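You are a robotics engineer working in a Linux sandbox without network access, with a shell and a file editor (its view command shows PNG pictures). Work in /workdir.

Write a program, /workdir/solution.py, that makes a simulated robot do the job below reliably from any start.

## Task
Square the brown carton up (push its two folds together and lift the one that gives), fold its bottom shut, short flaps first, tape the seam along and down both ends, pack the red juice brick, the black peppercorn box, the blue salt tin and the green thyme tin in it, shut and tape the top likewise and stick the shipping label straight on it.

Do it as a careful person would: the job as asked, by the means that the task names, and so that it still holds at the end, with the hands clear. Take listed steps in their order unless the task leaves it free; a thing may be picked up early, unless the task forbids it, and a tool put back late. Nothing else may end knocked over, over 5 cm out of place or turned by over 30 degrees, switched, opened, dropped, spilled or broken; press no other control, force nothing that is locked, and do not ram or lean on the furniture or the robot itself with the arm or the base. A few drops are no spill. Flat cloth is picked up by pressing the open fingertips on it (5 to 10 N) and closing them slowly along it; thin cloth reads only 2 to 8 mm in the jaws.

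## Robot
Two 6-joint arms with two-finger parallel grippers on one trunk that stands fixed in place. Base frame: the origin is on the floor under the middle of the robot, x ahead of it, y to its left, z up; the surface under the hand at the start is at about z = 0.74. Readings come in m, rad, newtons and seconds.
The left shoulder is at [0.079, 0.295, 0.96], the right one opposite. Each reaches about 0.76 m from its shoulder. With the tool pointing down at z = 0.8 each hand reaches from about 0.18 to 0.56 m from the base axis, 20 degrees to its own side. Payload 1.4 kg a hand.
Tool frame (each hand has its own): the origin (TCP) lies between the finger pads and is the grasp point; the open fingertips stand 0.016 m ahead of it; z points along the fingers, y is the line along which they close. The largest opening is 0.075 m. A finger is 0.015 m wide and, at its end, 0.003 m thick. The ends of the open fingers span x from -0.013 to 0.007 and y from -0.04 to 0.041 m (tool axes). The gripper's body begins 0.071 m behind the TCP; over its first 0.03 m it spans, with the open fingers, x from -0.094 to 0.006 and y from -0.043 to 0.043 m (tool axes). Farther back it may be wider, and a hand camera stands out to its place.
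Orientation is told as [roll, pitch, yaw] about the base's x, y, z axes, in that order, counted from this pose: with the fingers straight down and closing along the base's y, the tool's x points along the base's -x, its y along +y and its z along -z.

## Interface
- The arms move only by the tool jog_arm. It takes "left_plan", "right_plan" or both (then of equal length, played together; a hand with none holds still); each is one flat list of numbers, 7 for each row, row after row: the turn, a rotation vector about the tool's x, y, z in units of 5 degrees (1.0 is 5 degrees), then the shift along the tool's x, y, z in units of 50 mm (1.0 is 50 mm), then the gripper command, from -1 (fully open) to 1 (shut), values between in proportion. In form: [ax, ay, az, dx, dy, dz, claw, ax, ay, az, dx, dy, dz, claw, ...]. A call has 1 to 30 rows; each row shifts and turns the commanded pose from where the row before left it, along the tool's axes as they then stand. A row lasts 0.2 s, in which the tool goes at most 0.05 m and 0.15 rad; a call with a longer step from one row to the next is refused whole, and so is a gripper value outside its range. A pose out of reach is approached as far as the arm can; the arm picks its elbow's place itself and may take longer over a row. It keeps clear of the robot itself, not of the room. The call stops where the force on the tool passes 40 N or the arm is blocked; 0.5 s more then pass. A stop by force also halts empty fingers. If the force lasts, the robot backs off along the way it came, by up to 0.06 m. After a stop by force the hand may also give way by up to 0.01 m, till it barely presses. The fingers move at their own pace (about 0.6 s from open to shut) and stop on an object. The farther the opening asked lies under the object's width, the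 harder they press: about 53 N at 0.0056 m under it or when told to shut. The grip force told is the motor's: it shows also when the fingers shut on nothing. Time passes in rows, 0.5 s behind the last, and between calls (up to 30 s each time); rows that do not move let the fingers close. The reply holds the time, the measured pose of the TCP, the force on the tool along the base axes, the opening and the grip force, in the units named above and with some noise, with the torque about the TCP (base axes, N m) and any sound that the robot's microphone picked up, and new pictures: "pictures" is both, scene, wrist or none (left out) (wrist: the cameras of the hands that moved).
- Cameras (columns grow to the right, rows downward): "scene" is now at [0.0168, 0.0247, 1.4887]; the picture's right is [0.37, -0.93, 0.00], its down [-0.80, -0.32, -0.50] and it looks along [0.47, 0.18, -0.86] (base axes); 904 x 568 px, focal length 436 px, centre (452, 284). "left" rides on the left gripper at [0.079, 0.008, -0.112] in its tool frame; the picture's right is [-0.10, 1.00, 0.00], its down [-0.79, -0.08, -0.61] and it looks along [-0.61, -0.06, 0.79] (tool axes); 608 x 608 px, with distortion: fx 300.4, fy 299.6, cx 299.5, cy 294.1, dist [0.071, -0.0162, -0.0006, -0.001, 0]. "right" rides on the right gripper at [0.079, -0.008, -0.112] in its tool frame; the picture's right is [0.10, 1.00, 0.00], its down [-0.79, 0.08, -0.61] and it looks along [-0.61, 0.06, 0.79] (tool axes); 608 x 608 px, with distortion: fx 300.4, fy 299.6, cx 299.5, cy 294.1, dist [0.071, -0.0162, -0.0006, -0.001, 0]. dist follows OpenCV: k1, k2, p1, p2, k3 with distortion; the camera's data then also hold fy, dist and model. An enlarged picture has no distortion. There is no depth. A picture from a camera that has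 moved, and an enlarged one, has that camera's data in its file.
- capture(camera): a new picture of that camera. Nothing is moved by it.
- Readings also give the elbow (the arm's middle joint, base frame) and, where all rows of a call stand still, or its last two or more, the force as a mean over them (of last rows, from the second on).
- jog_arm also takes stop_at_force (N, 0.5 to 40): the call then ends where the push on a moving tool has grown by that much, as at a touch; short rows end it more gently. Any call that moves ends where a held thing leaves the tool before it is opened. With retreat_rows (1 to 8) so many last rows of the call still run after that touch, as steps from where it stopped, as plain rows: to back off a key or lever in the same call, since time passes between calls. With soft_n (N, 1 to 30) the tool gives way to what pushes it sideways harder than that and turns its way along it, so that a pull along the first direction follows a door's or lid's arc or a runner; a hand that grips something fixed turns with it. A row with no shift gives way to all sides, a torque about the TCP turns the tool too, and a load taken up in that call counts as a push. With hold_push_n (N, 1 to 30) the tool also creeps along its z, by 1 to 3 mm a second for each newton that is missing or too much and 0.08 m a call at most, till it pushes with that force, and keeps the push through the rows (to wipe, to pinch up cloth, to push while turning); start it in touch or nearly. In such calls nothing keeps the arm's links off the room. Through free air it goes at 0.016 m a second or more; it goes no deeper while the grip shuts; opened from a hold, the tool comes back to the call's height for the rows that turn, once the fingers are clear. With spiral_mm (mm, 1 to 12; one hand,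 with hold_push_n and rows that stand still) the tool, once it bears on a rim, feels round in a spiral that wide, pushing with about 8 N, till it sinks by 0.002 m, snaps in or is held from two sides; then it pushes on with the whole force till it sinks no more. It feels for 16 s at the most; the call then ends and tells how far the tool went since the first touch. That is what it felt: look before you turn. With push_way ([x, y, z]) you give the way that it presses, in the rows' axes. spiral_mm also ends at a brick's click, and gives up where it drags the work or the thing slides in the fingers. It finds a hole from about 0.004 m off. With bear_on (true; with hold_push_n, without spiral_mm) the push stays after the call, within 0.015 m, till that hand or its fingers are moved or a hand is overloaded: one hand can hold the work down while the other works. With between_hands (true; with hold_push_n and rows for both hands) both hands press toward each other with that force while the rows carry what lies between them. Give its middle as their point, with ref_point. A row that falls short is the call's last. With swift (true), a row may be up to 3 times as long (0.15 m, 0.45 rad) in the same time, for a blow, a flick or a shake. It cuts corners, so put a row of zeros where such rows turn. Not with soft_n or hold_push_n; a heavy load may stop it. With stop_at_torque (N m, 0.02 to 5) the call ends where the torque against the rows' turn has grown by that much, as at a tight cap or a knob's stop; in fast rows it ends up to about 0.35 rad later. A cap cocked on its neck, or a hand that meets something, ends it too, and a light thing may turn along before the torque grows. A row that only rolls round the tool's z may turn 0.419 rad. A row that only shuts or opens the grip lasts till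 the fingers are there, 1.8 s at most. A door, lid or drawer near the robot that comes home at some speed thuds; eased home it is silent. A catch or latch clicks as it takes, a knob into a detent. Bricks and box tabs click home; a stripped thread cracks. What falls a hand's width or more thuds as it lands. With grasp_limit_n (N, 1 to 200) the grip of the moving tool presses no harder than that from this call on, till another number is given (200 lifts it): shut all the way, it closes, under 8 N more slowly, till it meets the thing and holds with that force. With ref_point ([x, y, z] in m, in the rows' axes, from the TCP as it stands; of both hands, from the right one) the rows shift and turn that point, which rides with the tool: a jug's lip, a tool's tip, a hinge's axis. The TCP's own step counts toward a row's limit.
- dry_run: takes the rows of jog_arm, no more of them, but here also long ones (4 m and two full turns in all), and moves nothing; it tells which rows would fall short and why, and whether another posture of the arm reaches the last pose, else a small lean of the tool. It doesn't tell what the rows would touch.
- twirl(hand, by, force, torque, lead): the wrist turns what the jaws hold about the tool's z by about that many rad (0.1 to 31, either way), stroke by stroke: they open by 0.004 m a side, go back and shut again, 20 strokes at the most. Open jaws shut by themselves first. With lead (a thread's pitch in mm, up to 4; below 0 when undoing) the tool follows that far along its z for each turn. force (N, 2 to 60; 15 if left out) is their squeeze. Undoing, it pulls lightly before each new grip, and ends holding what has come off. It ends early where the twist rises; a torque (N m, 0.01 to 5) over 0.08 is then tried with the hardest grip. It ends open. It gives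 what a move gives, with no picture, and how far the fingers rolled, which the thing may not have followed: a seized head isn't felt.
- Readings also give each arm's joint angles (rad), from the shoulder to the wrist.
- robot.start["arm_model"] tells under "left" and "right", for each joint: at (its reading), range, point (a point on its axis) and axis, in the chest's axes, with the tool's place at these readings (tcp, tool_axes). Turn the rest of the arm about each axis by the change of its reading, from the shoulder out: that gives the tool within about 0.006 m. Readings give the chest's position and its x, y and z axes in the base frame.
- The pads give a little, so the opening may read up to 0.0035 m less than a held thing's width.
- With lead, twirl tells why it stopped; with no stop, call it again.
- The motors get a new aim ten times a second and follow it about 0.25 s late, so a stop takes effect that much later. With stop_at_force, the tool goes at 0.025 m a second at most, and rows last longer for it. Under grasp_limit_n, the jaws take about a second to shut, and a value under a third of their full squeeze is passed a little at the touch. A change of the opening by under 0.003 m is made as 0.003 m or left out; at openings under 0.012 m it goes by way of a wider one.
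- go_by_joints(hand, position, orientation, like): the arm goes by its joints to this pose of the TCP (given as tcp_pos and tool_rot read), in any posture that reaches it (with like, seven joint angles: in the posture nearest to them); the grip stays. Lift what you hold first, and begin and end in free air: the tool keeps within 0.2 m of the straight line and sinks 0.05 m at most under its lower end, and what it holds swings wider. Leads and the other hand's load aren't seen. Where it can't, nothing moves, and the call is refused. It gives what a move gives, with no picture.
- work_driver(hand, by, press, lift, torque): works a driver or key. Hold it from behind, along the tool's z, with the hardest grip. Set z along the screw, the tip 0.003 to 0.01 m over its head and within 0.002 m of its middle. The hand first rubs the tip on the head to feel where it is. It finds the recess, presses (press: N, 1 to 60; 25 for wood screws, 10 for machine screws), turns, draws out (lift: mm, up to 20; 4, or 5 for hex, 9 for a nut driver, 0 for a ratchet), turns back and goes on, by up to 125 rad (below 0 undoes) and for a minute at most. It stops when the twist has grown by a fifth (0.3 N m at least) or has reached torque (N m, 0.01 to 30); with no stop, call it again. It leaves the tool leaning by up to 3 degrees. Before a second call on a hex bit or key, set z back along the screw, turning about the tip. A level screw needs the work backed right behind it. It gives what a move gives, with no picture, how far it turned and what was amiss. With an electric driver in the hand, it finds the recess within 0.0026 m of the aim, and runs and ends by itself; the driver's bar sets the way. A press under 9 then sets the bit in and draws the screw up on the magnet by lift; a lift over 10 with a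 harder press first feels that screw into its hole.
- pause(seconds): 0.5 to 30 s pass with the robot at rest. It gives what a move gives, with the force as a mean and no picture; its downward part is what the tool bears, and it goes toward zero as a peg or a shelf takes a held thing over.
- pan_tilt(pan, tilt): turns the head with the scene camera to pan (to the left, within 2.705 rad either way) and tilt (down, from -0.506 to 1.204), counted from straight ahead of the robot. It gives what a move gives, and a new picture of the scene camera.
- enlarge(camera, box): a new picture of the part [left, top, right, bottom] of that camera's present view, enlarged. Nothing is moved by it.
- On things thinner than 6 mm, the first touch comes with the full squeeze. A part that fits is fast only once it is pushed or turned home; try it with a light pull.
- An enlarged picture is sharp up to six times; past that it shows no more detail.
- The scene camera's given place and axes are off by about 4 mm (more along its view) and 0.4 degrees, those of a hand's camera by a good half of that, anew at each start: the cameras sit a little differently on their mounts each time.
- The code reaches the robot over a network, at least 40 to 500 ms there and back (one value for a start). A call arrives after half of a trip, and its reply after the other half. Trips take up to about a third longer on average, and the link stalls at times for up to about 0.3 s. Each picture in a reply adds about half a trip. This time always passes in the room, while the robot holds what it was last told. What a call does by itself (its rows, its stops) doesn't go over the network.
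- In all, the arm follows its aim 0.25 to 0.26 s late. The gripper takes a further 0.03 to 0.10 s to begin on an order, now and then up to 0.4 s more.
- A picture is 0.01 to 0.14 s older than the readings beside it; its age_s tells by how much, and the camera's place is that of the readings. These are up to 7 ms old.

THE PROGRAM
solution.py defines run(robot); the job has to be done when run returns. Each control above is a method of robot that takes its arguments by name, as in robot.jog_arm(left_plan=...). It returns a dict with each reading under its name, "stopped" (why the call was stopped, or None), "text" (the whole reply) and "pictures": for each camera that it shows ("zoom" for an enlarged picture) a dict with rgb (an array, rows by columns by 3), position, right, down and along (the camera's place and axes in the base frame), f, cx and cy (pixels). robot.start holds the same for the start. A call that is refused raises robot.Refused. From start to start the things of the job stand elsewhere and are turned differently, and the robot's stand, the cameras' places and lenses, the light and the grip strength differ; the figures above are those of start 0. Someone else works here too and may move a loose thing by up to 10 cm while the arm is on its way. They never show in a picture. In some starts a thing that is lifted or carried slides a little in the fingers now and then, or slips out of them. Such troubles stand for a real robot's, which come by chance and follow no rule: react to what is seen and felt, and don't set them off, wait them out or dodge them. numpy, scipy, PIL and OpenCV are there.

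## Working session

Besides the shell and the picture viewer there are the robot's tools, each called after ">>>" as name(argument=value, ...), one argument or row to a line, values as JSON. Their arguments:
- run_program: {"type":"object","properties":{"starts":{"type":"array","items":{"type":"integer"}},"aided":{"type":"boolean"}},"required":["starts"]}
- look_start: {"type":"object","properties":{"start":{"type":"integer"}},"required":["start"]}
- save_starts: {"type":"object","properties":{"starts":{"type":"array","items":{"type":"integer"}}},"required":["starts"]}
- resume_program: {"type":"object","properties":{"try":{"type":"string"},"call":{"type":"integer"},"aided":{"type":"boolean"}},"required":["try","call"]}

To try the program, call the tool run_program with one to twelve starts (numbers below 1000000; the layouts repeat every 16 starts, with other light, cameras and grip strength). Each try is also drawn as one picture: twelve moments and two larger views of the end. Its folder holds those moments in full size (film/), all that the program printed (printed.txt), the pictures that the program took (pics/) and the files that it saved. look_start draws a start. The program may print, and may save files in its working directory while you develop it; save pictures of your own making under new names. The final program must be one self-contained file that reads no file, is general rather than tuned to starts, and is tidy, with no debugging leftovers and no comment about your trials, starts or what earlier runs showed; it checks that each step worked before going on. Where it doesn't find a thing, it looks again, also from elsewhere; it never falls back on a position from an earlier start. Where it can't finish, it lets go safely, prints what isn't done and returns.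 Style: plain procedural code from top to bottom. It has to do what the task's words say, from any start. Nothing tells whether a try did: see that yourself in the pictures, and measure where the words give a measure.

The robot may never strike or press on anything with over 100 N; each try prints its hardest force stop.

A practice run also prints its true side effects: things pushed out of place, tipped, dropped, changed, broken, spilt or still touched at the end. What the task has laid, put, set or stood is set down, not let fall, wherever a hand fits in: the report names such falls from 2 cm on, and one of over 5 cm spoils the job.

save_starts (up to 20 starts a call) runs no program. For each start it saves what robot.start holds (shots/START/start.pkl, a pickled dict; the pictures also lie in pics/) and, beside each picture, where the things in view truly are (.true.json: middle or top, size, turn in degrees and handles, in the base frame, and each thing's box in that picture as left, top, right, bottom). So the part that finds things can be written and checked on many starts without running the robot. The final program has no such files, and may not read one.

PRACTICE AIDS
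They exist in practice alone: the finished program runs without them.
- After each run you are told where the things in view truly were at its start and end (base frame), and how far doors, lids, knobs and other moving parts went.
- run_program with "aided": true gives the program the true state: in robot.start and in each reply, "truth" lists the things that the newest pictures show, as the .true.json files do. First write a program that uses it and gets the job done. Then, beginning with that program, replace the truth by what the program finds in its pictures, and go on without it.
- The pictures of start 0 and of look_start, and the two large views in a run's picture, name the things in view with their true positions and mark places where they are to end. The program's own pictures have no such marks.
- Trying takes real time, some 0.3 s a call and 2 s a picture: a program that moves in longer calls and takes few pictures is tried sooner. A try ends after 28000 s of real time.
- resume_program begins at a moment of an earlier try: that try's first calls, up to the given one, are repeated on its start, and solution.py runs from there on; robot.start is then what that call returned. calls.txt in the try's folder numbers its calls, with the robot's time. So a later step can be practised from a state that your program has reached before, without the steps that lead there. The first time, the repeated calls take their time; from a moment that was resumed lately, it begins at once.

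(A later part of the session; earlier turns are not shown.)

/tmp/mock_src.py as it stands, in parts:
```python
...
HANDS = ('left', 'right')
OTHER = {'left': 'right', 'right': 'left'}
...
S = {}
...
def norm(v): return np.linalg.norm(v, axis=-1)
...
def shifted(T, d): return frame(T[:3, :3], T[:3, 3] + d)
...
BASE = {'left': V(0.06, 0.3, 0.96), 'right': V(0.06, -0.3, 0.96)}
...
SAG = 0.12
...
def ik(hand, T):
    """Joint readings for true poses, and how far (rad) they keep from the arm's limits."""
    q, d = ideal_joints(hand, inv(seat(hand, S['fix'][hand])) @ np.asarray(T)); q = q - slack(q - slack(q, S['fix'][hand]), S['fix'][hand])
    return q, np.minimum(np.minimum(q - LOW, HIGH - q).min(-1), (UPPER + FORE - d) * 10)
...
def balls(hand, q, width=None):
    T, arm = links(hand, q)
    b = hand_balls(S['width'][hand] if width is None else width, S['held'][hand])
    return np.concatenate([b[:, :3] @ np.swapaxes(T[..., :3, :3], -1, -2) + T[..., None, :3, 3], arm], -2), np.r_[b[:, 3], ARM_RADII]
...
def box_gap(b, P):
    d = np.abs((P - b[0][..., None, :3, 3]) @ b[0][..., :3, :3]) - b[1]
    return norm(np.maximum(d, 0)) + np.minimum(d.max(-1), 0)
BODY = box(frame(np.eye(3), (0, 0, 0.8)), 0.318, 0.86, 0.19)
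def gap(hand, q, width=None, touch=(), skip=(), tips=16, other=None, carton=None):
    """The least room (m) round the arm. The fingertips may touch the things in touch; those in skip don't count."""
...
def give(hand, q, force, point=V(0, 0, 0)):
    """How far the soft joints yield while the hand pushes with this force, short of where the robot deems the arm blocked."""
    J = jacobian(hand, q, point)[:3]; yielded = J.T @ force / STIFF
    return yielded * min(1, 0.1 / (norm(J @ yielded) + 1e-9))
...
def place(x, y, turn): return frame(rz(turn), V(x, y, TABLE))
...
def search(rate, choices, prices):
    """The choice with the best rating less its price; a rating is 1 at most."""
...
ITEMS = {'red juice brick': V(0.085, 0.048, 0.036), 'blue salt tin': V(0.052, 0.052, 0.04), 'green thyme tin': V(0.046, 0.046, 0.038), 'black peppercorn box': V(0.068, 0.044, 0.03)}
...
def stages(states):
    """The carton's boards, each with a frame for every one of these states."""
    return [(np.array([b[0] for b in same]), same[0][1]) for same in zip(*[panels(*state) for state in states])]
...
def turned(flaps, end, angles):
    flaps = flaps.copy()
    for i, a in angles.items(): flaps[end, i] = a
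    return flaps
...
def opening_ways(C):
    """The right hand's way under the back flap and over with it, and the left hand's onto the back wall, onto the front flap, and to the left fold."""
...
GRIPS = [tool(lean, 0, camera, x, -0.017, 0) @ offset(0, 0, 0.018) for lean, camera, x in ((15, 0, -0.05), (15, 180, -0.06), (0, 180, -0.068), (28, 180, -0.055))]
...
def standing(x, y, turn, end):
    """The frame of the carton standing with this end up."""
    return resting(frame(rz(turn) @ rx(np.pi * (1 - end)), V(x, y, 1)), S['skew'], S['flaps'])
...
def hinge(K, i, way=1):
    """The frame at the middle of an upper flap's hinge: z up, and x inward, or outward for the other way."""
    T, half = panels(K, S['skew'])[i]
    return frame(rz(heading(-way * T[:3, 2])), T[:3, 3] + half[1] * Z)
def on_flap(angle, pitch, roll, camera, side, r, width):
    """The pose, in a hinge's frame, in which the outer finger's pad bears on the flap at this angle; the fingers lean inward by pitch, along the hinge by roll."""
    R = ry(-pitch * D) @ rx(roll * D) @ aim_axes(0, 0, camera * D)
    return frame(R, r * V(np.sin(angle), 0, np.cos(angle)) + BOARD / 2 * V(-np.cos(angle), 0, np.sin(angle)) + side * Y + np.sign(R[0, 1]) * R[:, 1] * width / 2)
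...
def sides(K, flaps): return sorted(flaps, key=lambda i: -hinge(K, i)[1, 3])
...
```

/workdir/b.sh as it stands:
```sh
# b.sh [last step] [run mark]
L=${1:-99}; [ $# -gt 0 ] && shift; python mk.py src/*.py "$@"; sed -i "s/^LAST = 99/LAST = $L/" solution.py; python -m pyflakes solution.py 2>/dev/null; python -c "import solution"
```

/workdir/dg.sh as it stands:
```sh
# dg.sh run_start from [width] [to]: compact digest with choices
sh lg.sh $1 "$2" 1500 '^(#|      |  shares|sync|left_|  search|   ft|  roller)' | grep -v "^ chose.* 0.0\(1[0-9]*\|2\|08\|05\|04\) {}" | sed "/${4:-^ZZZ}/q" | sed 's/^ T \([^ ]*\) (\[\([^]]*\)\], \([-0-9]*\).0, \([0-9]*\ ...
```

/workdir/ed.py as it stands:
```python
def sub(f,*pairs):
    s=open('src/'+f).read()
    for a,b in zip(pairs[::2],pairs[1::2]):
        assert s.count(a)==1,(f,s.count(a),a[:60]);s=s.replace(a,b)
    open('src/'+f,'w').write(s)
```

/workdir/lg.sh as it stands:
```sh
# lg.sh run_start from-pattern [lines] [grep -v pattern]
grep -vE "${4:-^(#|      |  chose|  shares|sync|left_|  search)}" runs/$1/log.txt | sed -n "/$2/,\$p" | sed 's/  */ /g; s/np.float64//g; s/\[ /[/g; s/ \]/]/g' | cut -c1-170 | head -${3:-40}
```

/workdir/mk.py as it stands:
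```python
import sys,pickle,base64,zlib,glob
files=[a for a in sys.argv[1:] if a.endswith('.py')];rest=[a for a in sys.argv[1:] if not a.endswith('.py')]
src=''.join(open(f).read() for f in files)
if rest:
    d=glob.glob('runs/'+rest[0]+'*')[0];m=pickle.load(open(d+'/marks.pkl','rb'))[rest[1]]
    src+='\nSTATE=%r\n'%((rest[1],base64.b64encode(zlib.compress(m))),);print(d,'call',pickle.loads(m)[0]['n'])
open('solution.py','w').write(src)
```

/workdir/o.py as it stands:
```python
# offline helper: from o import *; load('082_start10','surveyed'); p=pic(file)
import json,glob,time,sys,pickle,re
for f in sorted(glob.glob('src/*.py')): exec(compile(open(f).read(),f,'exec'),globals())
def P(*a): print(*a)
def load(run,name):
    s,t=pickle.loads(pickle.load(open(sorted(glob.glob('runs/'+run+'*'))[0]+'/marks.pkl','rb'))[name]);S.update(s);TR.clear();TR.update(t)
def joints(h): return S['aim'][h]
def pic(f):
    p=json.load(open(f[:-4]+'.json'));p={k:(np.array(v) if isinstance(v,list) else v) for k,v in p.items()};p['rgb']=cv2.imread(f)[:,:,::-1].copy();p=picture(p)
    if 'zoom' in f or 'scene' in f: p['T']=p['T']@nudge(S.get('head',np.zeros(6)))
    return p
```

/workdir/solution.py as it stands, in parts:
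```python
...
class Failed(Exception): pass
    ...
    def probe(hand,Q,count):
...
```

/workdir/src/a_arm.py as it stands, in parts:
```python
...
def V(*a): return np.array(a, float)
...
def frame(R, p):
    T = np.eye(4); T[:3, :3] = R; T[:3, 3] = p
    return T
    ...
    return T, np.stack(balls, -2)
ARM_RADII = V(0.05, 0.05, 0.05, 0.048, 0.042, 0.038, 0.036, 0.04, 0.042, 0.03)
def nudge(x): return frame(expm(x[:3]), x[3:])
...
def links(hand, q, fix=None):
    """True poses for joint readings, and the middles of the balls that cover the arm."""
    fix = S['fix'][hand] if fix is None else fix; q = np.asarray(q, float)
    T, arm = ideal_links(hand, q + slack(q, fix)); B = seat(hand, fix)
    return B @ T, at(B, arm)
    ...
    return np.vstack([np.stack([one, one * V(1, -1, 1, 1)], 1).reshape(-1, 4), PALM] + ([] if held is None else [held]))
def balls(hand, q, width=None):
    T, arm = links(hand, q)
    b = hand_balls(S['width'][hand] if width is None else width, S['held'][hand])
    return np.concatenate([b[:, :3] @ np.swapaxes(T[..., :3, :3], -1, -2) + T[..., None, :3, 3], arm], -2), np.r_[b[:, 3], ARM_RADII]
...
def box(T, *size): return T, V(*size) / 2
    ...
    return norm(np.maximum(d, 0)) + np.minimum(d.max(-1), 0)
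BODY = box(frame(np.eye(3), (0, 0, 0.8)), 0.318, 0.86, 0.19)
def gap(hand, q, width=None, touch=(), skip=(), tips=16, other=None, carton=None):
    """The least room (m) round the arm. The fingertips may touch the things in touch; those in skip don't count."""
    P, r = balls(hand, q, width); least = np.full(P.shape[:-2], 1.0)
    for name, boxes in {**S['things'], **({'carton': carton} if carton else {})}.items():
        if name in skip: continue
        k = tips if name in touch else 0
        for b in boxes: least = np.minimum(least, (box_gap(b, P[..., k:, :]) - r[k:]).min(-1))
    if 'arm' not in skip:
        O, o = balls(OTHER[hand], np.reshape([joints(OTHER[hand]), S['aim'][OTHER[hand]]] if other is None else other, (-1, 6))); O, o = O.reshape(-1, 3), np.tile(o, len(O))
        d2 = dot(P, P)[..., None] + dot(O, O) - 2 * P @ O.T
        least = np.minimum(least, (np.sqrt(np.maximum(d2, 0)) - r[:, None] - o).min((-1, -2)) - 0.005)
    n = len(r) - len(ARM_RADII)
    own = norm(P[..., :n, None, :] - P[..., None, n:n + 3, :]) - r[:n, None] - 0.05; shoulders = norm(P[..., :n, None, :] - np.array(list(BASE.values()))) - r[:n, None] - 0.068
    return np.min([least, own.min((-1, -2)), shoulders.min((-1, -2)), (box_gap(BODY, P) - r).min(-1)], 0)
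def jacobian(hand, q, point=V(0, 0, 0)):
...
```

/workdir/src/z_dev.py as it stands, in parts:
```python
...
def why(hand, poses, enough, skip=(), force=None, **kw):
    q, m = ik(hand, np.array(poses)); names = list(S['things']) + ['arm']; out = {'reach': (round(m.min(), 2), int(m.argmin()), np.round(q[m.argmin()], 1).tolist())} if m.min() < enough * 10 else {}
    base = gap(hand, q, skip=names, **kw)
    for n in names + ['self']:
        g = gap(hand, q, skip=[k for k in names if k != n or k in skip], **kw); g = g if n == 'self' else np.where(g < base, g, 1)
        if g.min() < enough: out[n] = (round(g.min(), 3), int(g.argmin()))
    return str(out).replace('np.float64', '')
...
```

>>> run_program(
  starts=[0,1,4],
)

```text
start 0: the program ran to its end; ended at 471 s after 1434 calls; force stops 0; side effects: none; picture: runs/100_start0/film.png
truly, at the start (base frame, m): brown carton middle [0.449, -0.025, 0.742], turned -124.0 degrees; red juice brick middle [0.367, 0.168, 0.758], turned -97.0 degrees; brown carton inside top [0.41, 0.001, 0.818], turned -124.0 degrees; black peppercorn box middle [0.488, 0.368, 0.755], turned 29.0 degrees; blue salt tin middle [0.378, 0.344, 0.76], turned 135.0 degrees; green thyme tin middle [0.45, 0.18, 0.759], turned -50.0 degrees; shipping label middle [0.592, 0.208, 0.815], turned -95.0 degrees; brown carton back bottom flap middle [0.289, -0.098, 0.751], turned to 0.0 degrees (shut 90.0, open 0.0); brown carton back wall middle [0.365, -0.149, 0.751], turned to 178.0 degrees (shut 90.0, open 0.0); brown carton right bottom flap middle [0.276, -0.125, 0.744], turned to -0.0 degrees (shut 90.0, open 0.0); brown carton front bottom flap middle [0.373, 0.026, 0.742], turned to 0.0 degrees (shut 90.0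, open 0.0); brown carton left bottom flap middle [0.394, 0.049, 0.748], turned to 0.0 degrees (shut 90.0, open 0.0); brown carton back top flap middle [0.441, -0.2, 0.751], turned to 0.0 degrees (shut 90.0, open 0.0); brown carton left wall middle [0.466, 0.0, 0.748], turned to 2.0 degrees (shut 90.0, open 0.0); brown carton front top flap middle [0.525, -0.076, 0.742], turned to 0.0 degrees (shut 90.0, open 0.0); brown carton left top flap middle [0.538, -0.049, 0.748], turned to 0.0 degrees (shut 90.0, open 0.0)
truly, at the end (base frame, m): brown carton middle [0.449, -0.025, 0.742], turned -124.0 degrees; red juice brick middle [0.367, 0.168, 0.758], turned -97.0 degrees; brown carton inside top [0.41, 0.001, 0.818], turned -124.0 degrees; black peppercorn box middle [0.488, 0.368, 0.755], turned 29.0 degrees; blue salt tin middle [0.378, 0.344, 0.76], turned 135.0 degrees; green thyme tin middle [0.45, 0.18, 0.759], turned -50.0 degrees; shipping label middle [0.592, 0.208, 0.815], turned -95.0 degrees
truly, parts that move: brown carton back bottom flap turns from 90 (shut) to 0 (open) degrees: 0 at the start, 0 to 0 on the way, 0 at the end; brown carton back wall turns from 90 (shut) to 0 (open) degrees: 178 at the start, 178 to 178 on the way, 178 at the end; brown carton right bottom flap turns from 90 (shut) to 0 (open) degrees: -0 at the start, -0 to -0 on the way, -0 at the end; brown carton front bottom flap turns from 90 (shut) to 0 (open) degrees: 0 at the start, 0 to 0 on the way, 0 at the end; brown carton left bottom flap turns from 90 (shut) to 0 (open) degrees: 0 at the start, 0 to 0 on the way, 0 at the end; brown carton back top flap turns from 90 (shut) to 0 (open) degrees: 0 at the start, 0 to 0 on the way, 0 at the end; brown carton left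 wall turns from 90 (shut) to 0 (open) degrees: 2 at the start, 2 to 2 on the way, 2 at the end; brown carton front top flap turns from 90 (shut) to 0 (open) degrees: 0 at the start, 0 to 0 on the way, 0 at the end

start 1: the program ran to its end; ended at 200 s after 1466 calls; force stops 0; side effects: none; picture: runs/100_start1/film.png
truly, at the start (base frame, m): brown carton middle [0.413, 0.04, 0.742], turned -105.0 degrees; red juice brick middle [0.348, 0.387, 0.758], turned 56.0 degrees; brown carton inside top [0.368, 0.052, 0.818], turned -105.0 degrees; black peppercorn box middle [0.453, 0.229, 0.755], turned -18.0 degrees; blue salt tin middle [0.536, 0.399, 0.76], turned -25.0 degrees; green thyme tin middle [0.343, 0.261, 0.759], turned 39.0 degrees; shipping label middle [0.557, 0.246, 0.815], turned -96.0 degrees; brown carton back bottom flap middle [0.286, -0.081, 0.751], turned to 0.0 degrees (shut 90.0, open 0.0); brown carton front bottom flap middle [0.325, 0.064, 0.742], turned to 0.0 degrees (shut 90.0, open 0.0); brown carton left bottom flap middle [0.337, 0.092, 0.748], turned to 0.0 degrees (shut 90.0, open 0.0); brown carton back wall middle [0.375, -0.105, 0.751], turned to 178.0 degrees (shut 90.0, open 0.0); brown carton left wall middle [0.421, 0.069, 0.748], turned to 2.0 degrees (shut 90.0, open 0.0); brown carton back top flap middle [0.463, -0.128, 0.751], turned to 0.0 degrees (shut 90.0, open 0.0); brown carton front top flap middle [0.502, 0.017, 0.742], turned to 0.0 degrees (shut 90.0, open 0.0); brown carton left top flap middle [0.506, 0.047, 0.748], turned to 0.0 degrees (shut 90.0, open 0.0); label feeder middle [0.583, 0.243, 0.777], turned -96.0 degrees
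truly, at the end (base frame, m): brown carton middle [0.413, 0.04, 0.742], turned -105.0 degrees; red juice brick middle [0.348, 0.387, 0.758], turned 56.0 degrees; brown carton inside top [0.368, 0.052, 0.818], turned -105.0 degrees; black peppercorn box middle [0.453, 0.229, 0.755], turned -18.0 degrees; blue salt tin middle [0.536, 0.399, 0.76], turned -25.0 degrees; green thyme tin middle [0.343, 0.261, 0.759], turned 39.0 degrees; shipping label middle [0.557, 0.246, 0.815], turned -96.0 degrees
truly, parts that move: brown carton back bottom flap turns from 90 (shut) to 0 (open) degrees: 0 at the start, 0 to 0 on the way, 0 at the end; brown carton front bottom flap turns from 90 (shut) to 0 (open) degrees: 0 at the start, 0 to 0 on the way, 0 at the end; brown carton left bottom flap turns from 90 (shut) to 0 (open) degrees: 0 at the start, 0 to 0 on the way, 0 at the end; brown carton back wall turns from 90 (shut) to 0 (open) degrees: 178 at the start, 178 to 178 on the way, 178 at the end; brown carton left wall turns from 90 (shut) to 0 (open) degrees: 2 at the start, 2 to 2 on the way, 2 at the end; brown carton back top flap turns from 90 (shut) to 0 (open) degrees: 0 at the start, 0 to 0 on the way, 0 at the end; brown carton front top flap turns from 90 (shut) to 0 (open) degrees: 0 at the start, 0 to 0 on the way, 0 at the end; brown carton left top flap turns from 90 (shut) to 0 (open) degrees: 0 at the start, 0 to 0 on the way, 0 at the end

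start 4: the program ran to its end; ended at 746 s after 1466 calls; force stops 0; side effects: none; picture: runs/100_start4/film.png
truly, at the start (base frame, m): brown carton middle [0.459, 0.059, 0.742], turned -111.0 degrees; red juice brick middle [0.337, 0.388, 0.758], turned 155.0 degrees; brown carton inside top [0.415, 0.075, 0.818], turned -111.0 degrees; black peppercorn box middle [0.408, 0.307, 0.755], turned 179.0 degrees; blue salt tin middle [0.515, 0.23, 0.76], turned -92.0 degrees; green thyme tin middle [0.543, 0.374, 0.759], turned 81.0 degrees; shipping label middle [0.619, 0.225, 0.815], turned -108.0 degrees; brown carton back bottom flap middle [0.32, -0.049, 0.751], turned to 0.0 degrees (shut 90.0, open 0.0); brown carton back wall middle [0.406, -0.081, 0.751], turned to 178.0 degrees (shut 90.0, open 0.0); brown carton front bottom flap middle [0.374, 0.091, 0.742], turned to 0.0 degrees (shut 90.0, open 0.0); brown carton left bottom flap middle [0.389, 0.118, 0.748], turned to 0.0 degrees (shut 90.0, open 0.0); brown carton left wall middle [0.47, 0.087, 0.748], turned to 2.0 degrees (shut 90.0, open 0.0); brown carton back top flap middle [0.491, -0.114, 0.751], turned to 0.0 degrees (shut 90.0, open 0.0); brown carton front top flap middle [0.545, 0.026, 0.742], turned to 0.0 degrees (shut 90.0, open 0.0); brown carton left top flap middle [0.552, 0.055, 0.748], turned to 0.0 degrees (shut 90.0, open 0.0); label feeder middle [0.644, 0.217, 0.777], turned -108.0 degrees
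truly, at the end (base frame, m): brown carton middle [0.459, 0.059, 0.742], turned -111.0 degrees; red juice brick middle [0.337, 0.388, 0.758], turned 155.0 degrees; brown carton inside top [0.415, 0.075, 0.818], turned -111.0 degrees; black peppercorn box middle [0.408, 0.307, 0.755], turned 179.0 degrees; blue salt tin middle [0.515, 0.23, 0.76], turned -92.0 degrees; green thyme tin middle [0.543, 0.374, 0.759], turned 81.0 degrees; shipping label middle [0.619, 0.225, 0.815], turned -108.0 degrees
truly, parts that move: brown carton back bottom flap turns from 90 (shut) to 0 (open) degrees: 0 at the start, 0 to 0 on the way, 0 at the end; brown carton back wall turns from 90 (shut) to 0 (open) degrees: 178 at the start, 178 to 178 on the way, 178 at the end; brown carton front bottom flap turns from 90 (shut) to 0 (open) degrees: 0 at the start, 0 to 0 on the way, 0 at the end; brown carton left bottom flap turns from 90 (shut) to 0 (open) degrees: 0 at the start, 0 to 0 on the way, 0 at the end; brown carton left wall turns from 90 (shut) to 0 (open) degrees: 2 at the start, 2 to 2 on the way, 2 at the end; brown carton back top flap turns from 90 (shut) to 0 (open) degrees: 0 at the start, 0 to 0 on the way, 0 at the end; brown carton front top flap turns from 90 (shut) to 0 (open) degrees: 0 at the start, 0 to 0 on the way, 0 at the end; brown carton left top flap turns from 90 (shut) to 0 (open) degrees: 0 at the start, 0 to 0 on the way, 0 at the end
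```

```bash
cd /workdir && sh b.sh && cat > pr_.py <<'E'
from o import *
import collections
load('099_start17','s1'); S['fix']={h:np.r_[np.zeros(6),np.full(6,-SAG),np.zeros(12)] for h in HANDS}; S['held']={h:None for h in HANDS}
data=[]; why_=collections.Counter()
for f in glob.glob('runs/100_start*/probe.pkl'):
    for hand,W,text,other,width,widths in pickle.load(open(f,'rb')):
        m=re.search(r'row (\d+)[^:]*: ([^;,)]*)',text); reason=m[2] if m else 'ok'; why_[reason]+=1
        k=int(m[1]) if m else 31
        data.append((hand,W,k,reason,other,width,widths))
print(why_.most_common(8)); pickle.dump(data,open('/tmp/probe.pkl','wb'))
for hand,W,text,*_ in pickle.load(open(f,'rb')):
    if 'other arm' in text: print(text[:600]); break
for key in ('body','other arm'):
    g=[];ok=[]
    for hand,W,k,reason,other,width,widths in data:
        S['things']={}; S['width']=dict(widths)
        kw=dict(skip=['arm']) if key=='body' else dict(other=other)
        if key in reason: g.append(gap(hand,W[k],widths[hand],**kw))
        elif reason=='ok' and (key=='body')==(abs(other[1]+0.55)<0.1): ok.append(gap(hand,W[-1],widths[hand],**kw))
    print(key,len(g),np.round(np.percentile(g,[0,5,25,50,75,95,99,100]),3),'ok',len(ok),np.round(np.percentile(ok,[0,5,25,50]),3))
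E
python pr_.py
```

```text
[('ok', 3371), ('the arm would meet the other arm', 677), ("the arm would meet the robot's body", 240)]
right hand would fall short: row 28, 29, 30 (row 28: the arm would meet the other arm; short by 0.008 m and 0.017 rad; no clear posture reaches the last pose from here; it does with the tool turned by [0.07, 0.209, 0.157] rad about the base axes)
body 240 [-0.017 -0.011 -0.005  0.     0.004  0.042  0.124  0.146] ok 1553 [-0.019 -0.012  0.003  0.015]
other arm 677 [-0.036 -0.022 -0.01  -0.     0.009  0.031  0.039  0.045] ok 1818 [-0.029 -0.018  0.001  0.013]
```

```bash
cd /workdir && cat > pr2_.py <<'E'
from o import *
import collections
load('099_start17','s1'); S['fix']={h:np.r_[np.zeros(6),np.full(6,-SAG),np.zeros(12)] for h in HANDS}; S['held']={h:None for h in HANDS}; S['things']={}
data=pickle.load(open('/tmp/probe.pkl','rb')); pairs=collections.defaultdict(lambda:([],[]))
def nm(i): return 'F%d'%(i//2) if i<26 else 'P%d'%(i-26) if i<41 else 'A%d'%(i-41)
def grp(i): return 'tip' if i<12 else 'fing' if i<26 else 'neck' if i<28 else 'cam' if i<29 else 'rod' if i<32 else 'palm' if i<41 else 'A%d'%(i-41)
bod=collections.defaultdict(lambda:([],[]))
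for hand,W,k,reason,other,width,widths in data:
    S['width']=dict(widths); q=W[min(k,30)]; Pp,r=balls(hand,q,widths[hand])
    if 'body' in reason or reason=='ok' and abs(other[1]+0.55)<0.1:
        g=gap(hand,q,skip=['arm']); b=box_gap(BODY,Pp)-r; n=41
        own = norm(Pp[:n, None, :] - Pp[None, n:n + 3, :]) - r[:n, None] - 0.05; sh = norm(Pp[:n, None, :] - np.array(list(BASE.values()))) - r[:n, None] - 0.068
        key=('box',grp(b.argmin())) if b.min()<=g+1e-9 else ('own',grp(own.min(1).argmin())) if own.min()<=g+1e-9 else ('sh',grp(sh.min(1).argmin()))
        bod[key]['body' in reason].append(g)
        if 'body' in reason and g>0.015: print(hand[0],np.round(q,2),'%.3f'%g,key,np.round(Pp[b.argmin()],2))
    if 'other' in reason or reason=='ok' and abs(other[1]+0.55)>0.1:
        O,o=balls(OTHER[hand],other); d=norm(Pp[:,None]-O)-r[:,None]-o-0.005; i,j=np.unravel_index(d.argmin(),d.shape); pairs[tuple(sorted((grp(i),grp(j))))]['other' in reason].append(d.min())
for T in (bod,pairs):
  for k,(ok,bad) in sorted(T.items(),key=lambda kv:-len(kv[1][1]))[:22]:
    if len(bad)>3: print(k,'bad',len(bad),np.round(np.percentile(bad,[50,90,100])*1e3).astype(int),'ok',len(ok),np.round(np.percentile(ok or [0],[0,10])*1e3).astype(int))
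E
python pr2_.py
```

```text
l [-1.44  0.18  1.17  1.45  0.19 -1.37] 0.145 ('box', 'A0') [0.07 0.26 1.09]
l [-1.78 -0.25  2.04  1.29  1.2  -0.03] 0.040 ('own', 'cam') [0.06 0.31 1.09]
l [-1.39 -0.36  2.31  0.76 -0.52 -0.64] 0.038 ('box', 'tip') [0.01 0.07 0.94]
r [ 1.68  0.09  1.85  0.3  -0.62  0.73] 0.055 ('sh', 'tip') [-0.02  0.05  1.01]
r [ 1.7   0.32  1.46  0.77  0.17 -0.9 ] 0.042 ('sh', 'tip') [-0.02  0.14  0.98]
r [ 1.83 -0.41  2.46  0.35 -1.05 -0.48] 0.056 ('sh', 'cam') [ 0.14 -0.04  0.97]
r [ 1.72  0.12  1.89  0.26 -0.8   0.14] 0.073 ('sh', 'tip') [0.03 0.01 1.  ]
l [-1.85 -0.38  2.45  0.66  1.31  0.49] 0.048 ('own', 'cam') [0.09 0.08 1.  ]
l [-1.67  0.12  1.81  0.03  1.35  0.82] 0.145 ('sh', 'fing') [0.06 0.26 1.09]
l [-1.77 -0.17  2.21  1.08  0.46  1.63] 0.046 ('box', 'tip') [0.12 0.02 0.94]
l [-1.78 -0.17  2.14  1.34  0.61 -1.69] 0.034 ('box', 'tip') [0.08 0.07 0.93]
l [-1.77 -0.34  2.42  0.48  1.14 -1.01] 0.028 ('box', 'cam') [0.01 0.08 0.94]
l [-1.67  0.13  1.61 -0.1   1.01  0.3 ] 0.146 ('box', 'A0') [0.06 0.26 1.09]
l [-1.73 -0.39  2.89 -0.79  0.61 -0.89] 0.026 ('box', 'cam') [-0.04  0.04  0.94]
r [ 1.67  0.54  2.19 -1.41 -1.2  -1.2 ] 0.020 ('box', 'cam') [0.11 0.01 0.93]
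l [-1.46 -0.41  2.28  0.47 -0.47  0.77] 0.082 ('box', 'tip') [0.02 0.   0.98]
l [-1.72  0.11  1.79  0.22  0.91 -0.38] 0.084 ('sh', 'tip') [ 0.01 -0.05  1.03]
r [ 1.33  0.4   1.4   1.48  1.11 -0.51] 0.092 ('own', 'cam') [0.01 0.05 1.01]
r [ 1.21 -0.51  2.6  -0.21  1.18 -0.17] 0.052 ('box', 'cam') [ 0.1  -0.1   0.97]
('box', 'fing') bad 83 [ 1  7 10] ok 302 [-18  -7]
('box', 'cam') bad 47 [-2  7 52] ok 384 [-19 -11]
('box', 'tip') bad 45 [ 3  6 82] ok 241 [-18  -8]
('sh', 'fing') bad 16 [ -2   4 145] ok 62 [-15  -3]
('box', 'A7') bad 11 [-5  1  2] ok 88 [-18  -6]
('box', 'palm') bad 8 [-5  7 10] ok 49 [-18  -6]
('box', 'neck') bad 7 [-1  1  2] ok 67 [-17  -8]
('sh', 'tip') bad 6 [49 79 84] ok 22 [0 3]
('sh', 'cam') bad 5 [-3 34 56] ok 151 [-16  -2]
('A8', 'tip') bad 74 [-12  -1   8] ok 150 [-22  -6]
('A7', 'tip') bad 64 [ 3  8 14] ok 52 [2 9]
('A8', 'fing') bad 40 [-8  0  2] ok 87 [-17   0]
('neck', 'tip') bad 31 [-8  1  6] ok 35 [-25 -15]
('A5', 'tip') bad 30 [-4 11 24] ok 39 [0 6]
('A7', 'fing') bad 26 [ 8 14 16] ok 11 [2 2]
('A4', 'fing') bad 26 [23 32 35] ok 9 [-4 10]
('A3', 'tip') bad 26 [21 31 41] ok 3 [15 16]
('A3', 'fing') bad 24 [36 41 45] ok 4 [6 8]
('fing', 'neck') bad 19 [-2  7 14] ok 21 [-19   2]
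('A8', 'cam') bad 18 [-18  -8   5] ok 69 [-24 -13]
('A2', 'A8') bad 18 [11 25 31] ok 34 [-5  5]
('A6', 'tip') bad 18 [-1 11 23] ok 34 [-10   0]
('A3', 'A8') bad 18 [23 28 32] ok 5 [14 16]
('A4', 'A8') bad 17 [ 5 22 30] ok 9 [-4  5]
('A2', 'fing') bad 17 [ 7 22 31] ok 13 [3 7]
('A4', 'tip') bad 17 [ 5 19 22] ok 34 [-5  1]
('A6', 'fing') bad 14 [ 2  9 13] ok 12 [ 2 13]
('A7', 'A8') bad 13 [3 4 6] ok 14 [-4  6]
('fing', 'palm') bad 13 [-21 -12 -10] ok 84 [-28 -23]
('A8', 'palm') bad 12 [-13  -3  -2] ok 47 [-23 -10]
('A2', 'tip') bad 11 [11 27 34] ok 12 [15 17]
```

```bash
cd /workdir && cat > pr3_.py <<'E'
from o import *
from scipy.optimize import minimize
load('099_start17','s5'); S['quiet']=True
T=S['at']['gun']@GRIPS[0]
for dz in (0.08,0.045,0.02,0):
    q=ik('right',shifted(T,dz*Z))[0]; fix=S['fix']['right']; out=[]
    for f in (fix,np.r_[np.zeros(6),np.full(6,-SAG),np.zeros(12)]):
        S['fix']['right']=f; Pp,r=balls('right',q,0.055); n=41;b=box_gap(BODY,Pp)-r
        own = norm(Pp[:n, None, :] - Pp[None, n:n + 3, :]) - r[:n, None] - 0.05; sh = norm(Pp[:n, None, :] - np.array(list(BASE.values()))) - r[:n, None] - 0.068
        out+=[round(b.min(),3),b.argmin(),np.round(Pp[b.argmin()],2),round(own.min(),3),round(sh.min(),3)]
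    S['fix']['right']=fix; print(dz,np.round(q,2),*out)
S['fix']={h:np.r_[np.zeros(6),np.full(6,-SAG),np.zeros(12)] for h in HANDS}; S['held']={h:None for h in HANDS}; S['things']={}
data=pickle.load(open('/tmp/probe.pkl','rb')); Ds=[];y=[]
G=np.r_[np.zeros(26,int),1,1,2,2,2,2,[3]*9,4+np.arange(10)]
for hand,W,k,reason,other,width,widths in data:
    if not('other' in reason or reason=='ok' and abs(other[1]+0.55)>0.1): continue
    S['width']=dict(widths); O,o=balls(OTHER[hand],other)
    for q,lab in [(W[min(k,30)],'other' in reason)]+([(W[k-2],False)] if 'other' in reason else []):
        Pp,r=balls(hand,q,widths[hand]); d=norm(Pp[:,None]-O)-r[:,None]-o-0.005; Ds.append([[d[G==a][:,G==b].min() for b in range(14)] for a in range(14)]); y.append(lab)
Ds=np.array(Ds);y=np.array(y)
def g(x): return (Ds-x[:,None]-x).min((1,2))
def loss(x): v=g(x)/0.004; return (3*np.logaddexp(0,v[y]).sum()+np.logaddexp(0,-v[~y]).sum())+(x**2).sum()/0.01**2
x=minimize(loss,np.zeros(14),method='Powell').x; print(np.round(x*1e3)); print(np.round(np.percentile(g(x)[y],[50,90,99,100])*1e3),np.round(np.percentile(g(x)[~y],[0,5,25])*1e3))
E
python pr3_.py
```

```text
0.08 [-1.12  0.05  2.42  0.76  0.23  1.58] 0.009 23 [ 0.15 -0.45  0.89] 0.142 0.109 0.003 23 [ 0.16 -0.45  0.9 ] 0.139 0.107
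0.045 [-1.12  0.16  2.48  0.59  0.23  1.57] 0.009 23 [ 0.15 -0.45  0.86] 0.146 0.12 0.003 23 [ 0.16 -0.45  0.86] 0.143 0.121
0.02 [-1.12  0.26  2.51  0.46  0.23  1.57] 0.009 23 [ 0.15 -0.45  0.83] 0.15 0.121 0.003 23 [ 0.16 -0.45  0.84] 0.147 0.127
0 [-1.12  0.34  2.53  0.36  0.23  1.57] 0.009 23 [ 0.15 -0.45  0.81] 0.154 0.124 0.003 23 [ 0.16 -0.45  0.82] 0.151 0.13
[ -5.   3. -15. -14.  22.  18.  -5.  39.   3.   8.   7.  18.  -2.  11.]
[-7.  3. 11. 26.] [-28.  -8.   3.]
```

```bash
cd /workdir && grep -a "^!! .*blocked" runs/09[4-9]_start*/log.txt | sed 's/runs.//; s/.log.txt:!! stopped in row//; s/the arm was blocked; the commanded pose is now the measured one//; s/array//g; s/  */ /g; s/, \[[^]]*\])$//' | cut -c1-200; sed -n '/MARK creased1/,$p' runs/099_start30/log.txt | grep -a -A14 -m1 TROUBLE | grep -av "   ft\|!!" | cut -c1-210
```

```text
094_start16 1 (left hand): the arm was blocked (hand on something outside); the commanded pose is now the measured one
094_start16 1 (left hand): the arm was blocked (hand on something outside); the commanded pose is now the measured one
094_start16 3 (left hand): the arm was blocked (hand on something outside); the commanded pose is now the measured one
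094_start17 8 (right hand): 
094_start17 8 (right hand): 
094_start20 8 (right hand): 
094_start20 3 (right hand): the arm was blocked (hand on something outside); the commanded pose is now the measured one
096_start17 8 (right hand): (([ 0.12, 0.43, 2.75, -0.87, 0.39, -1.52]), ([ 0.12, 0.33, 2.48, 0.02, 0.37, -1.47]), ([ 0.12, 0.31, 2.46, -0.2 , 0.4 , -1.54])
096_start22 4 (left hand): (([-0.54, -0.21, 2.59, -0.18, 0.02, -0.33]), ([-0.69, -0.2 , 2.53, -0.12, 0.23, -0.17]), ([-0.68, -0.23, 2.51, -0.31, 0.21, -0.19])
097_start16 6 (left hand): (([-0.04, -0.27, 2.74, -0.52, -0.62, -0.58]), ([-0.17, -0.38, 2.73, -0.11, -0.39, -0.32]), ([-0.16, -0.41, 2.7 , -0.34, -0.45, -0.39])
097_start16 5 (left hand): (([-0.41, -0.47, 2.68, 0.02, -0.09, -0.12]), ([-0.61, -0.47, 2.66, 0.05, 0.16, 0.04]), ([-0.6 , -0.5 , 2.63, -0.15, 0.12, 0.01])
098_start16 5 (left hand): (([-0.23, -0.3 , 2.7 , -0.19, -0.35, -0.36]), ([-0.41, -0.37, 2.66, -0.07, -0.12, -0.18]), ([-0.39, -0.4 , 2.62, -0.27, -0.16, -0.24])
098_start16 6 (left hand): (([-0.19, -0.25, 2.68, -0.48, -0.47, -0.5 ]), ([-0.33, -0.32, 2.67, -0.13, -0.25, -0.27]), ([-0.32, -0.34, 2.63, -0.34, -0.3 , -0.31])
098_start16 6 (left hand): (([-0.3 , 0.1 , 2.78, -0.96, -0.24, -0.57]), ([-0.44, 0.01, 2.78, -0.59, -0.03, -0.34]), ([-0.44, -0.02, 2.76, -0.79, -0.05, -0.39])
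099_start29 6 (left hand): (([-0.33, 0.28, 2.75, -1.2 , -0.27, -0.81]), ([-0.46, 0.14, 2.76, -0.77, -0.06, -0.55]), ([-0.46, 0.1 , 2.74, -0.95, -0.08, -0.6 ])
099_start29 6 (left hand): (([-0.42, 0.16, 2.75, -1.04, -0.13, -0.67]), ([-0.54, 0.08, 2.74, -0.67, 0.06, -0.46]), ([-0.53, 0.06, 2.71, -0.87, 0.03, -0.51])
TROUBLE out of reach
sync left [ 0.6 -0.3 -0.1] 1683.8 t: 1683.8
left_tcp_pos: [0.2962, -0.0265, 1.0676]
left_tool_rot: [0.984, -1.23, -1.237]
left_ft_force: [-0.5, -1.3, 1.0]
left_moment: [0.02, -0.02, -0
#897 t=1685.4 l p=[ 0.3033 -0.031   1.0637] F=[ 0.3 -0.2 -0.2] o=0.0255
#898 t=1686.9 r p=[ 0.4312 -0.0056  0.9113] F=[-0.3 -0.3  1.9] o=0.0120
  chose right [1, 0] -1.0199 {'reach': ((-0.2), 1, [0.7, 1.0, 0.2, 1.7, -0.1, 0.9])}
UNREACHABLE right [ 0.6668  1.007   0.2483  1.7342 -0.0948  0.9141] -0.19920452196752358
#899 t=1688.4 r p=[0.4388 0.0022 0.9466] F=[-2.1 -0.6 -7.2] o=0.0120 right hand out of reach, approached as far as the arm can: row 3 (row 3: the arm would meet the other arm; short by 0.009 m and 0.0 rad)
#900 t=1689.5 r p=[0.4389 0.0022 0.9466] F=[-2.1 -0.6 -7.2] o=0.0120 right hand out of reach, approached as far as the arm can: row 1 (row 1: the arm would meet the other arm; short by 0.01 m and 0.017 rad)
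```

```bash
cd /workdir && cat > t2_.py <<'E'
from o import *
load('099_start17','s2'); S['quiet']=True
C=place(0.48,-0.03,8*D); W,presses,pins,stops=[w for w,_ in opening_ways(C)]
for T,F in ((presses[1],-14*Z),(pins[1],-16*Z),(stops[1],-5*Z)):
    q=ik('left',T)[0]; print(np.round(q,2),np.round(give('left',q,F),2))
for k,F in ((4,-6*Z),(5,-6*Z),(9,-12*Z),(10,-9*Z)):
    q=ik('right',W[k])[0]; print(np.round(q,2),np.round(give('right',q,F),2))
E
python t2_.py; grep -a -B1 -A2 "^!! .*blocked" runs/09[6-9]_start*/log.txt | grep -a "ft \|#" | sed 's/runs.//; s/.log.txt//; s/stopped in.*//' | cut -c1-120 | head -12;  SKIP='fold\|press' sh dg.sh 099_start16 'MARK filled' 1100;  SKIP='fold\|press' sh dg.sh 099_start19 'MARK creased1' 1500; SKIP='fold\|press' sh dg.sh 099_start21 'MARK creased1' 1500
```

```text
[-0.77  1.11  0.99  0.55 -0.09  0.12] [-0.    0.1   0.05  0.1   0.01 -0.  ]
[-1.2   1.21  1.05  0.6   0.78  0.33] [-0.    0.1   0.05  0.01 -0.22 -0.05]
[-0.25  0.78  2.01 -0.04 -0.74 -0.53] [-0.    0.02  0.01  0.02  0.06  0.02]
[ 0.07  0.36  2.24  0.21  0.43 -1.61] [ 0.    0.03  0.02  0.06 -0.02  0.01]
[ 0.08  0.66  1.61  0.94  0.4  -1.6 ] [ 0.    0.03  0.02  0.   -0.02  0.  ]
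[ 0.53  0.62  1.11  1.29  0.36 -1.12] [ 0.    0.07  0.04  0.04 -0.03  0.  ]
[ 0.6   0.68  1.07  1.23  0.34 -1.04] [ 0.    0.05  0.03  0.03 -0.02  0.  ]
096_start17-#157 t=229.5 r p=[ 0.4362 -0.218   0.8011] F=[-8.8 -3.3 -1.8] o=0.0029 
096_start17-   ft [0.1, 0.1, 0.8] [-0.4, 0.7, -1.7]
096_start22-#293 t=485.7 l p=[0.3837 0.0664 0.9771] F=[-2.   2.9 -6.5] o=0.0027 
096_start22:!! 
096_start22-   ft [0.3, 1.0, 1.2] [-0.1, -0.2, 1.3]
096_start22-TROUBLE 
097_start16-#303 t=527.5 l p=[0.3712 0.1498 0.9711] F=[ -0.6   2.9 -10.2] o=0.0025 
097_start16:!! 
097_start16-   ft [-1.7, 1.2, -0.5] [-0.6, -0.7, 0.4]
097_start16-TROUBLE 
097_start16-#335 t=576.1 l p=[0.3533 0.1139 0.9787] F=[-1.5  3.3 -6.8] o=0.0025 
097_start16:!! 
MARK filled 727|STEP placed_step 727 1258| M .79 K [.433 -.054 .795] -20.9 skew 90.0 [[90,90,90,90],[9,3,-44,-52]]|STEP placed_step 750 1294| M .81 K [.434 -.057 .795] -19.3 skew 90.0 [[90,90,90,90],[10,4,-44,-53]]|STEP placed_step 773 1331| M .79 K [.434 -.059 .795] -18.4 skew 90.0 [[90,90,90,90],[11,4,-44,-53]]|STEP placed_step 796 1367| M .78 K [.434 -.061 .795] -17.4 skew 90.0 [[90,90,90,90],[12,4,-44,-53]]|TROUBLE the check after it failed|FAILED packing the check after it failed|

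MARK creased1 662|STEP placed_step 662 1090| chose left [70,-.078,-90,3] .0114 {carton: (.011,9)}|held .47,.024,.795 -26,90 f:90 f^-46 l:90 l^96 r:90 r^97|both .47,.025,.795 -26,90 f:90 f^63 l:90 l^88 r:90 r^88| M .89 K [.434 -.046 .795] 154.4 skew 90.0 [[90,90,90,90],[44,87,1,87]]|MARK locked1 701|STEP placed_step 701 1154|both .474,.028,.794 -23,85 b^51 f:90 f^44 l:90 l^87 r:90 r^87| M .91 K [.475 -.001 .795] 147.3 skew 90.0 [[90,90,90,90],[43,86,28,86]]|STEP placed_step 727 1192|STEP <lambda> 727 1192| chose left [-1,15,.05,-1] -1.1171 {reach -1.17,0,table: (.004,9),carton: (-.015,1),label: (-.047,0),| chose right [1,30,.05,-1] -.0177 {reach .03,10,carton: (-.018,9)}| chose left [1,45,0,1] -.0109 {carton: (-.011,1),label: (-.011,1)}| chose right [-1,-15,.05,-1] -.0142 {reach .07,10,carton: (-.014,1)}| move left [.435 -.045 .795] 155 .6|down .473,.031,.795 -24,90 b^27 f:90 f^44 l^86 r:90 r^86| M .90 K [.439 -.04 .795] 156.5 skew 90.0 [[90,90,90,90],[44,87,27,87]]|both .478,.036,.794 -21,85 b^51 f:90 f^44 l:90 l^87 r:90 r^87| M .89 K [.459 -.002 .795] 152.8 skew 90.0 [[90,90,90,90],[41,86,28,86]]|STEP placed_step 764 1252|STEP <lambda> 764 1252| chose right [1,30,.05,-1] -.0177 {reach .03,10,carton: (-.018,9)}| chose right [-1,15,.05,-1] -.0057 {reach .03,0,carton: (-.006,1),self: (-.004,10)}| chose left [1,45,0,1] -.0112 {carton: (-.01,1),label: (-.011,1)}| chose right [-1,90,0,-1] -.0147 {reach .07,9,carton: (-.015,1),self: (-.004,10)}| move left [.435 -.045 .795] 155 .6|d

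MARK creased1 704|STEP placed_step 704 1215| chose left [70,-.078,-90,3] .0113 {carton: (.011,9)}|held .413,-.113,.795 160,90 b:90 b^-49 l:90 l^94 r:90 r^94|both .413,-.113,.795 160,90 b:90 b^63 l:90 l^88 r:90 r^88| M .87 K [.438 -.04 .795] -20.0 skew 90.0 [[90,90,90,90],[1,85,40,85]]|MARK locked1 743|STEP placed_step 743 1282|both .43,-.111,.812 164,96 b^40 f^51 l:90 l^87 r:90 r^87| M .92 K [.446 -.005 .795] -26.9 skew 90.0 [[90,90,90,90],[27,85,40,85]]|STEP placed_step 766 1320|STEP <lambda> 766 1320| chose left [1,45,0,1] -.0089 {carton: (-.009,1),label: (-.008,0)}| chose right [-1,-15,.05,-1] -.014 {reach .03,10,carton: (-.014,2)}| move left [.435 -.045 .795] -20 .6|down .414,-.114,.795 161,90 b:90 b^39 f^26 l:90 l^86 r^86| M .89 K [.437 -.041 .795] -18.8 skew 90.0 [[90,90,90,90],[26,85,39,85]]|both .428,-.112,.81 165,96 b^40 f^50 l:90 l^87 r:90 r^87| M .87 K [.471 -.034 .795] -.9 skew 90.0 [[90,90,90,90],[27,85,39,85]]|STEP placed_step 803 1376|STEP <lambda> 803 1376| chose left [1,15,0,-1] -.0071 {reach .1,0,carton: (-.005,9),label: (-.007,0)}| chose right [-1,0,.05,-1] -.0114 {reach .03,10,carton: (-.011,1)}| move left [.435 -.045 .795] -20 .6|down .407,-.126,.795 159,90 b^39 f^28 l:90 l^86 r^86| M .89 K [.432 -.053 .795] -20.4 skew 90.0 [[90,90,90,90],[28,85,39,85]]|both .425,-.122,.812 163,96 b^40 f^51 l:90 l^87 r:90 r^87| M .90 K [.442 -.018 .795] -25.3 skew 90.0 [[90,90,90,90],[28,85,39,85]]|STEP placed_step 840 1436|STEP <lambda> 840 1436| chose right [-1,30,.05,-
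```

```bash
cd /workdir && python - <<'E'
from ed import sub
sub('a_arm.py',"ARM_RADII = V(0.05, 0.05, 0.05, 0.048, 0.042, 0.038, 0.036, 0.04, 0.042, 0.03)","ARM_RADII = V(0.06, 0.06, 0.05, 0.08, 0.045, 0.042, 0.04, 0.044, 0.04, 0.034)",
"def balls(hand, q, width=None):\n    T, arm = links(hand, q)","def balls(hand, q, width=None, fix=None):\n    T, arm = links(hand, q, fix)",
"BODY = box(frame(np.eye(3), (0, 0, 0.8)), 0.318, 0.86, 0.19)","# The robot keeps its arms out of this box, as they stand by their readings.\nBODY = box(frame(np.eye(3), (0, 0, 0.8)), 0.318, 0.89, 0.19)\nAS_READ = np.r_[np.zeros(6), np.full(6, -SAG), np.zeros(12)]",
"(box_gap(BODY, P) - r).min(-1)], 0)","(box_gap(BODY, balls(hand, q, width, AS_READ)[0]) - r).min(-1)], 0)")
E
cat > t2_.py <<'E'
from o import *
load('099_start19','locked1'); S['quiet']=True
for n in ITEMS: S['things'].pop(n,None)
fl=S['flaps']
for x,y,t in ((0.435,-0.045,158),(0.45,-0.045,158),(0.435,-0.085,158)):
  K=standing(x,y,t*D,1); left,i=sides(K,(0,2)); print(x,y,t)
  for hand in HANDS:
   for roll in (-50,-60,-70,-80,-90):
    res=[]
    for cam in (90,-90):
        A=[0,15,30,45,58,62]; T=hinge(K,i)@np.array([on_flap(a*D,-a,roll,cam,0.088,0.056,0) for a in A]); mv=stages([(K,S['skew'],turned(fl,1,{i:a*D})) for a in A])
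        res.append(why(hand,T,0.008,width=0.01,touch=['carton'],tips=12,skip=['arm'],carton=mv))
    if x==0.435 and y==-0.045 or hand=='left': print('  ',hand[0],roll,*[re.sub(r"[(){}' ]|\[.*?\]",'',r) for r in res],sep=' | ')
E
python t2_.py
```

```text
0.435 -0.045 158
   | l | -50 | carton:-0.007,5 | reach:-0.37,0,,plate:0.001,5,self:0.001,5
   | l | -60 | carton:0.003,4,self:-0.004,0 | reach:-0.45,0,,plate:-0.021,5,self:-0.019,5
   | l | -70 | reach:0.01,5,,plate:0.005,5,self:-0.004,0 | reach:-0.59,0,,plate:-0.04,5,self:-0.038,5
   | l | -80 | reach:-0.16,5,,plate:-0.02,5,self:-0.019,5 | reach:-0.77,0,,plate:-0.06,5,self:-0.058,5
   | l | -90 | reach:-0.32,5,,plate:-0.042,5,self:-0.04,5 | reach:-0.98,0,,self:-0.07,0
   | r | -50 | reach:-0.9,5,,carton:-0.005,4 | reach:-0.48,5,
   | r | -60 | reach:-0.75,5,,plate:-0.003,0,carton:0.003,4,self:0.004,0 | reach:-0.35,5,,plate:0.004,2
   | r | -70 | reach:-0.53,5,,plate:-0.0,0,self:0.007,0 | reach:-0.23,5,,plate:-0.016,1,self:-0.008,1
   | r | -80 | reach:-0.39,5,,plate:0.006,5 | reach:-0.13,5,,plate:-0.036,0,self:-0.029,0
   | r | -90 | reach:-0.72,0,,plate:-0.035,0,self:-0.026,0 | reach:-0.13,5,,plate:-0.035,0,self:-0.027,0
0.45 -0.045 158
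   | l | -50 | carton:-0.007,5 | reach:-0.4,0,,plate:0.006,5,self:0.007,5
   | l | -60 | carton:0.003,4 | reach:-0.49,0,,plate:-0.018,5,self:-0.017,5
   | l | -70 | reach:0.04,5, | reach:-0.62,0,,plate:-0.04,5,self:-0.038,5
   | l | -80 | reach:-0.13,5,,plate:-0.014,5,self:-0.013,5 | reach:-0.79,0,,plate:-0.046,3,self:-0.053,4
   | l | -90 | reach:-0.29,5,,plate:-0.034,4,self:-0.037,5 | reach:-0.98,0,,self:-0.058,0
0.435 -0.085 158
   | l | -50 | carton:-0.007,5 | reach:-0.33,0,,plate:0.002,5,self:0.003,5
   | l | -60 | carton:0.003,4,self:-0.004,0 | reach:-0.42,0,,plate:-0.02,5,self:-0.018,5
   | l | -70 | self:-0.005,0 | reach:-0.56,0,,plate:-0.04,5,self:-0.037,5
   | l | -80 | reach:-0.04,5,,plate:-0.017,5,self:-0.016,5 | reach:-0.75,0,,plate:-0.06,5,self:-0.057,5
   | l | -90 | reach:-0.18,5,,plate:-0.042,5,self:-0.039,5 | reach:-0.98,0,,self:-0.068,0
```

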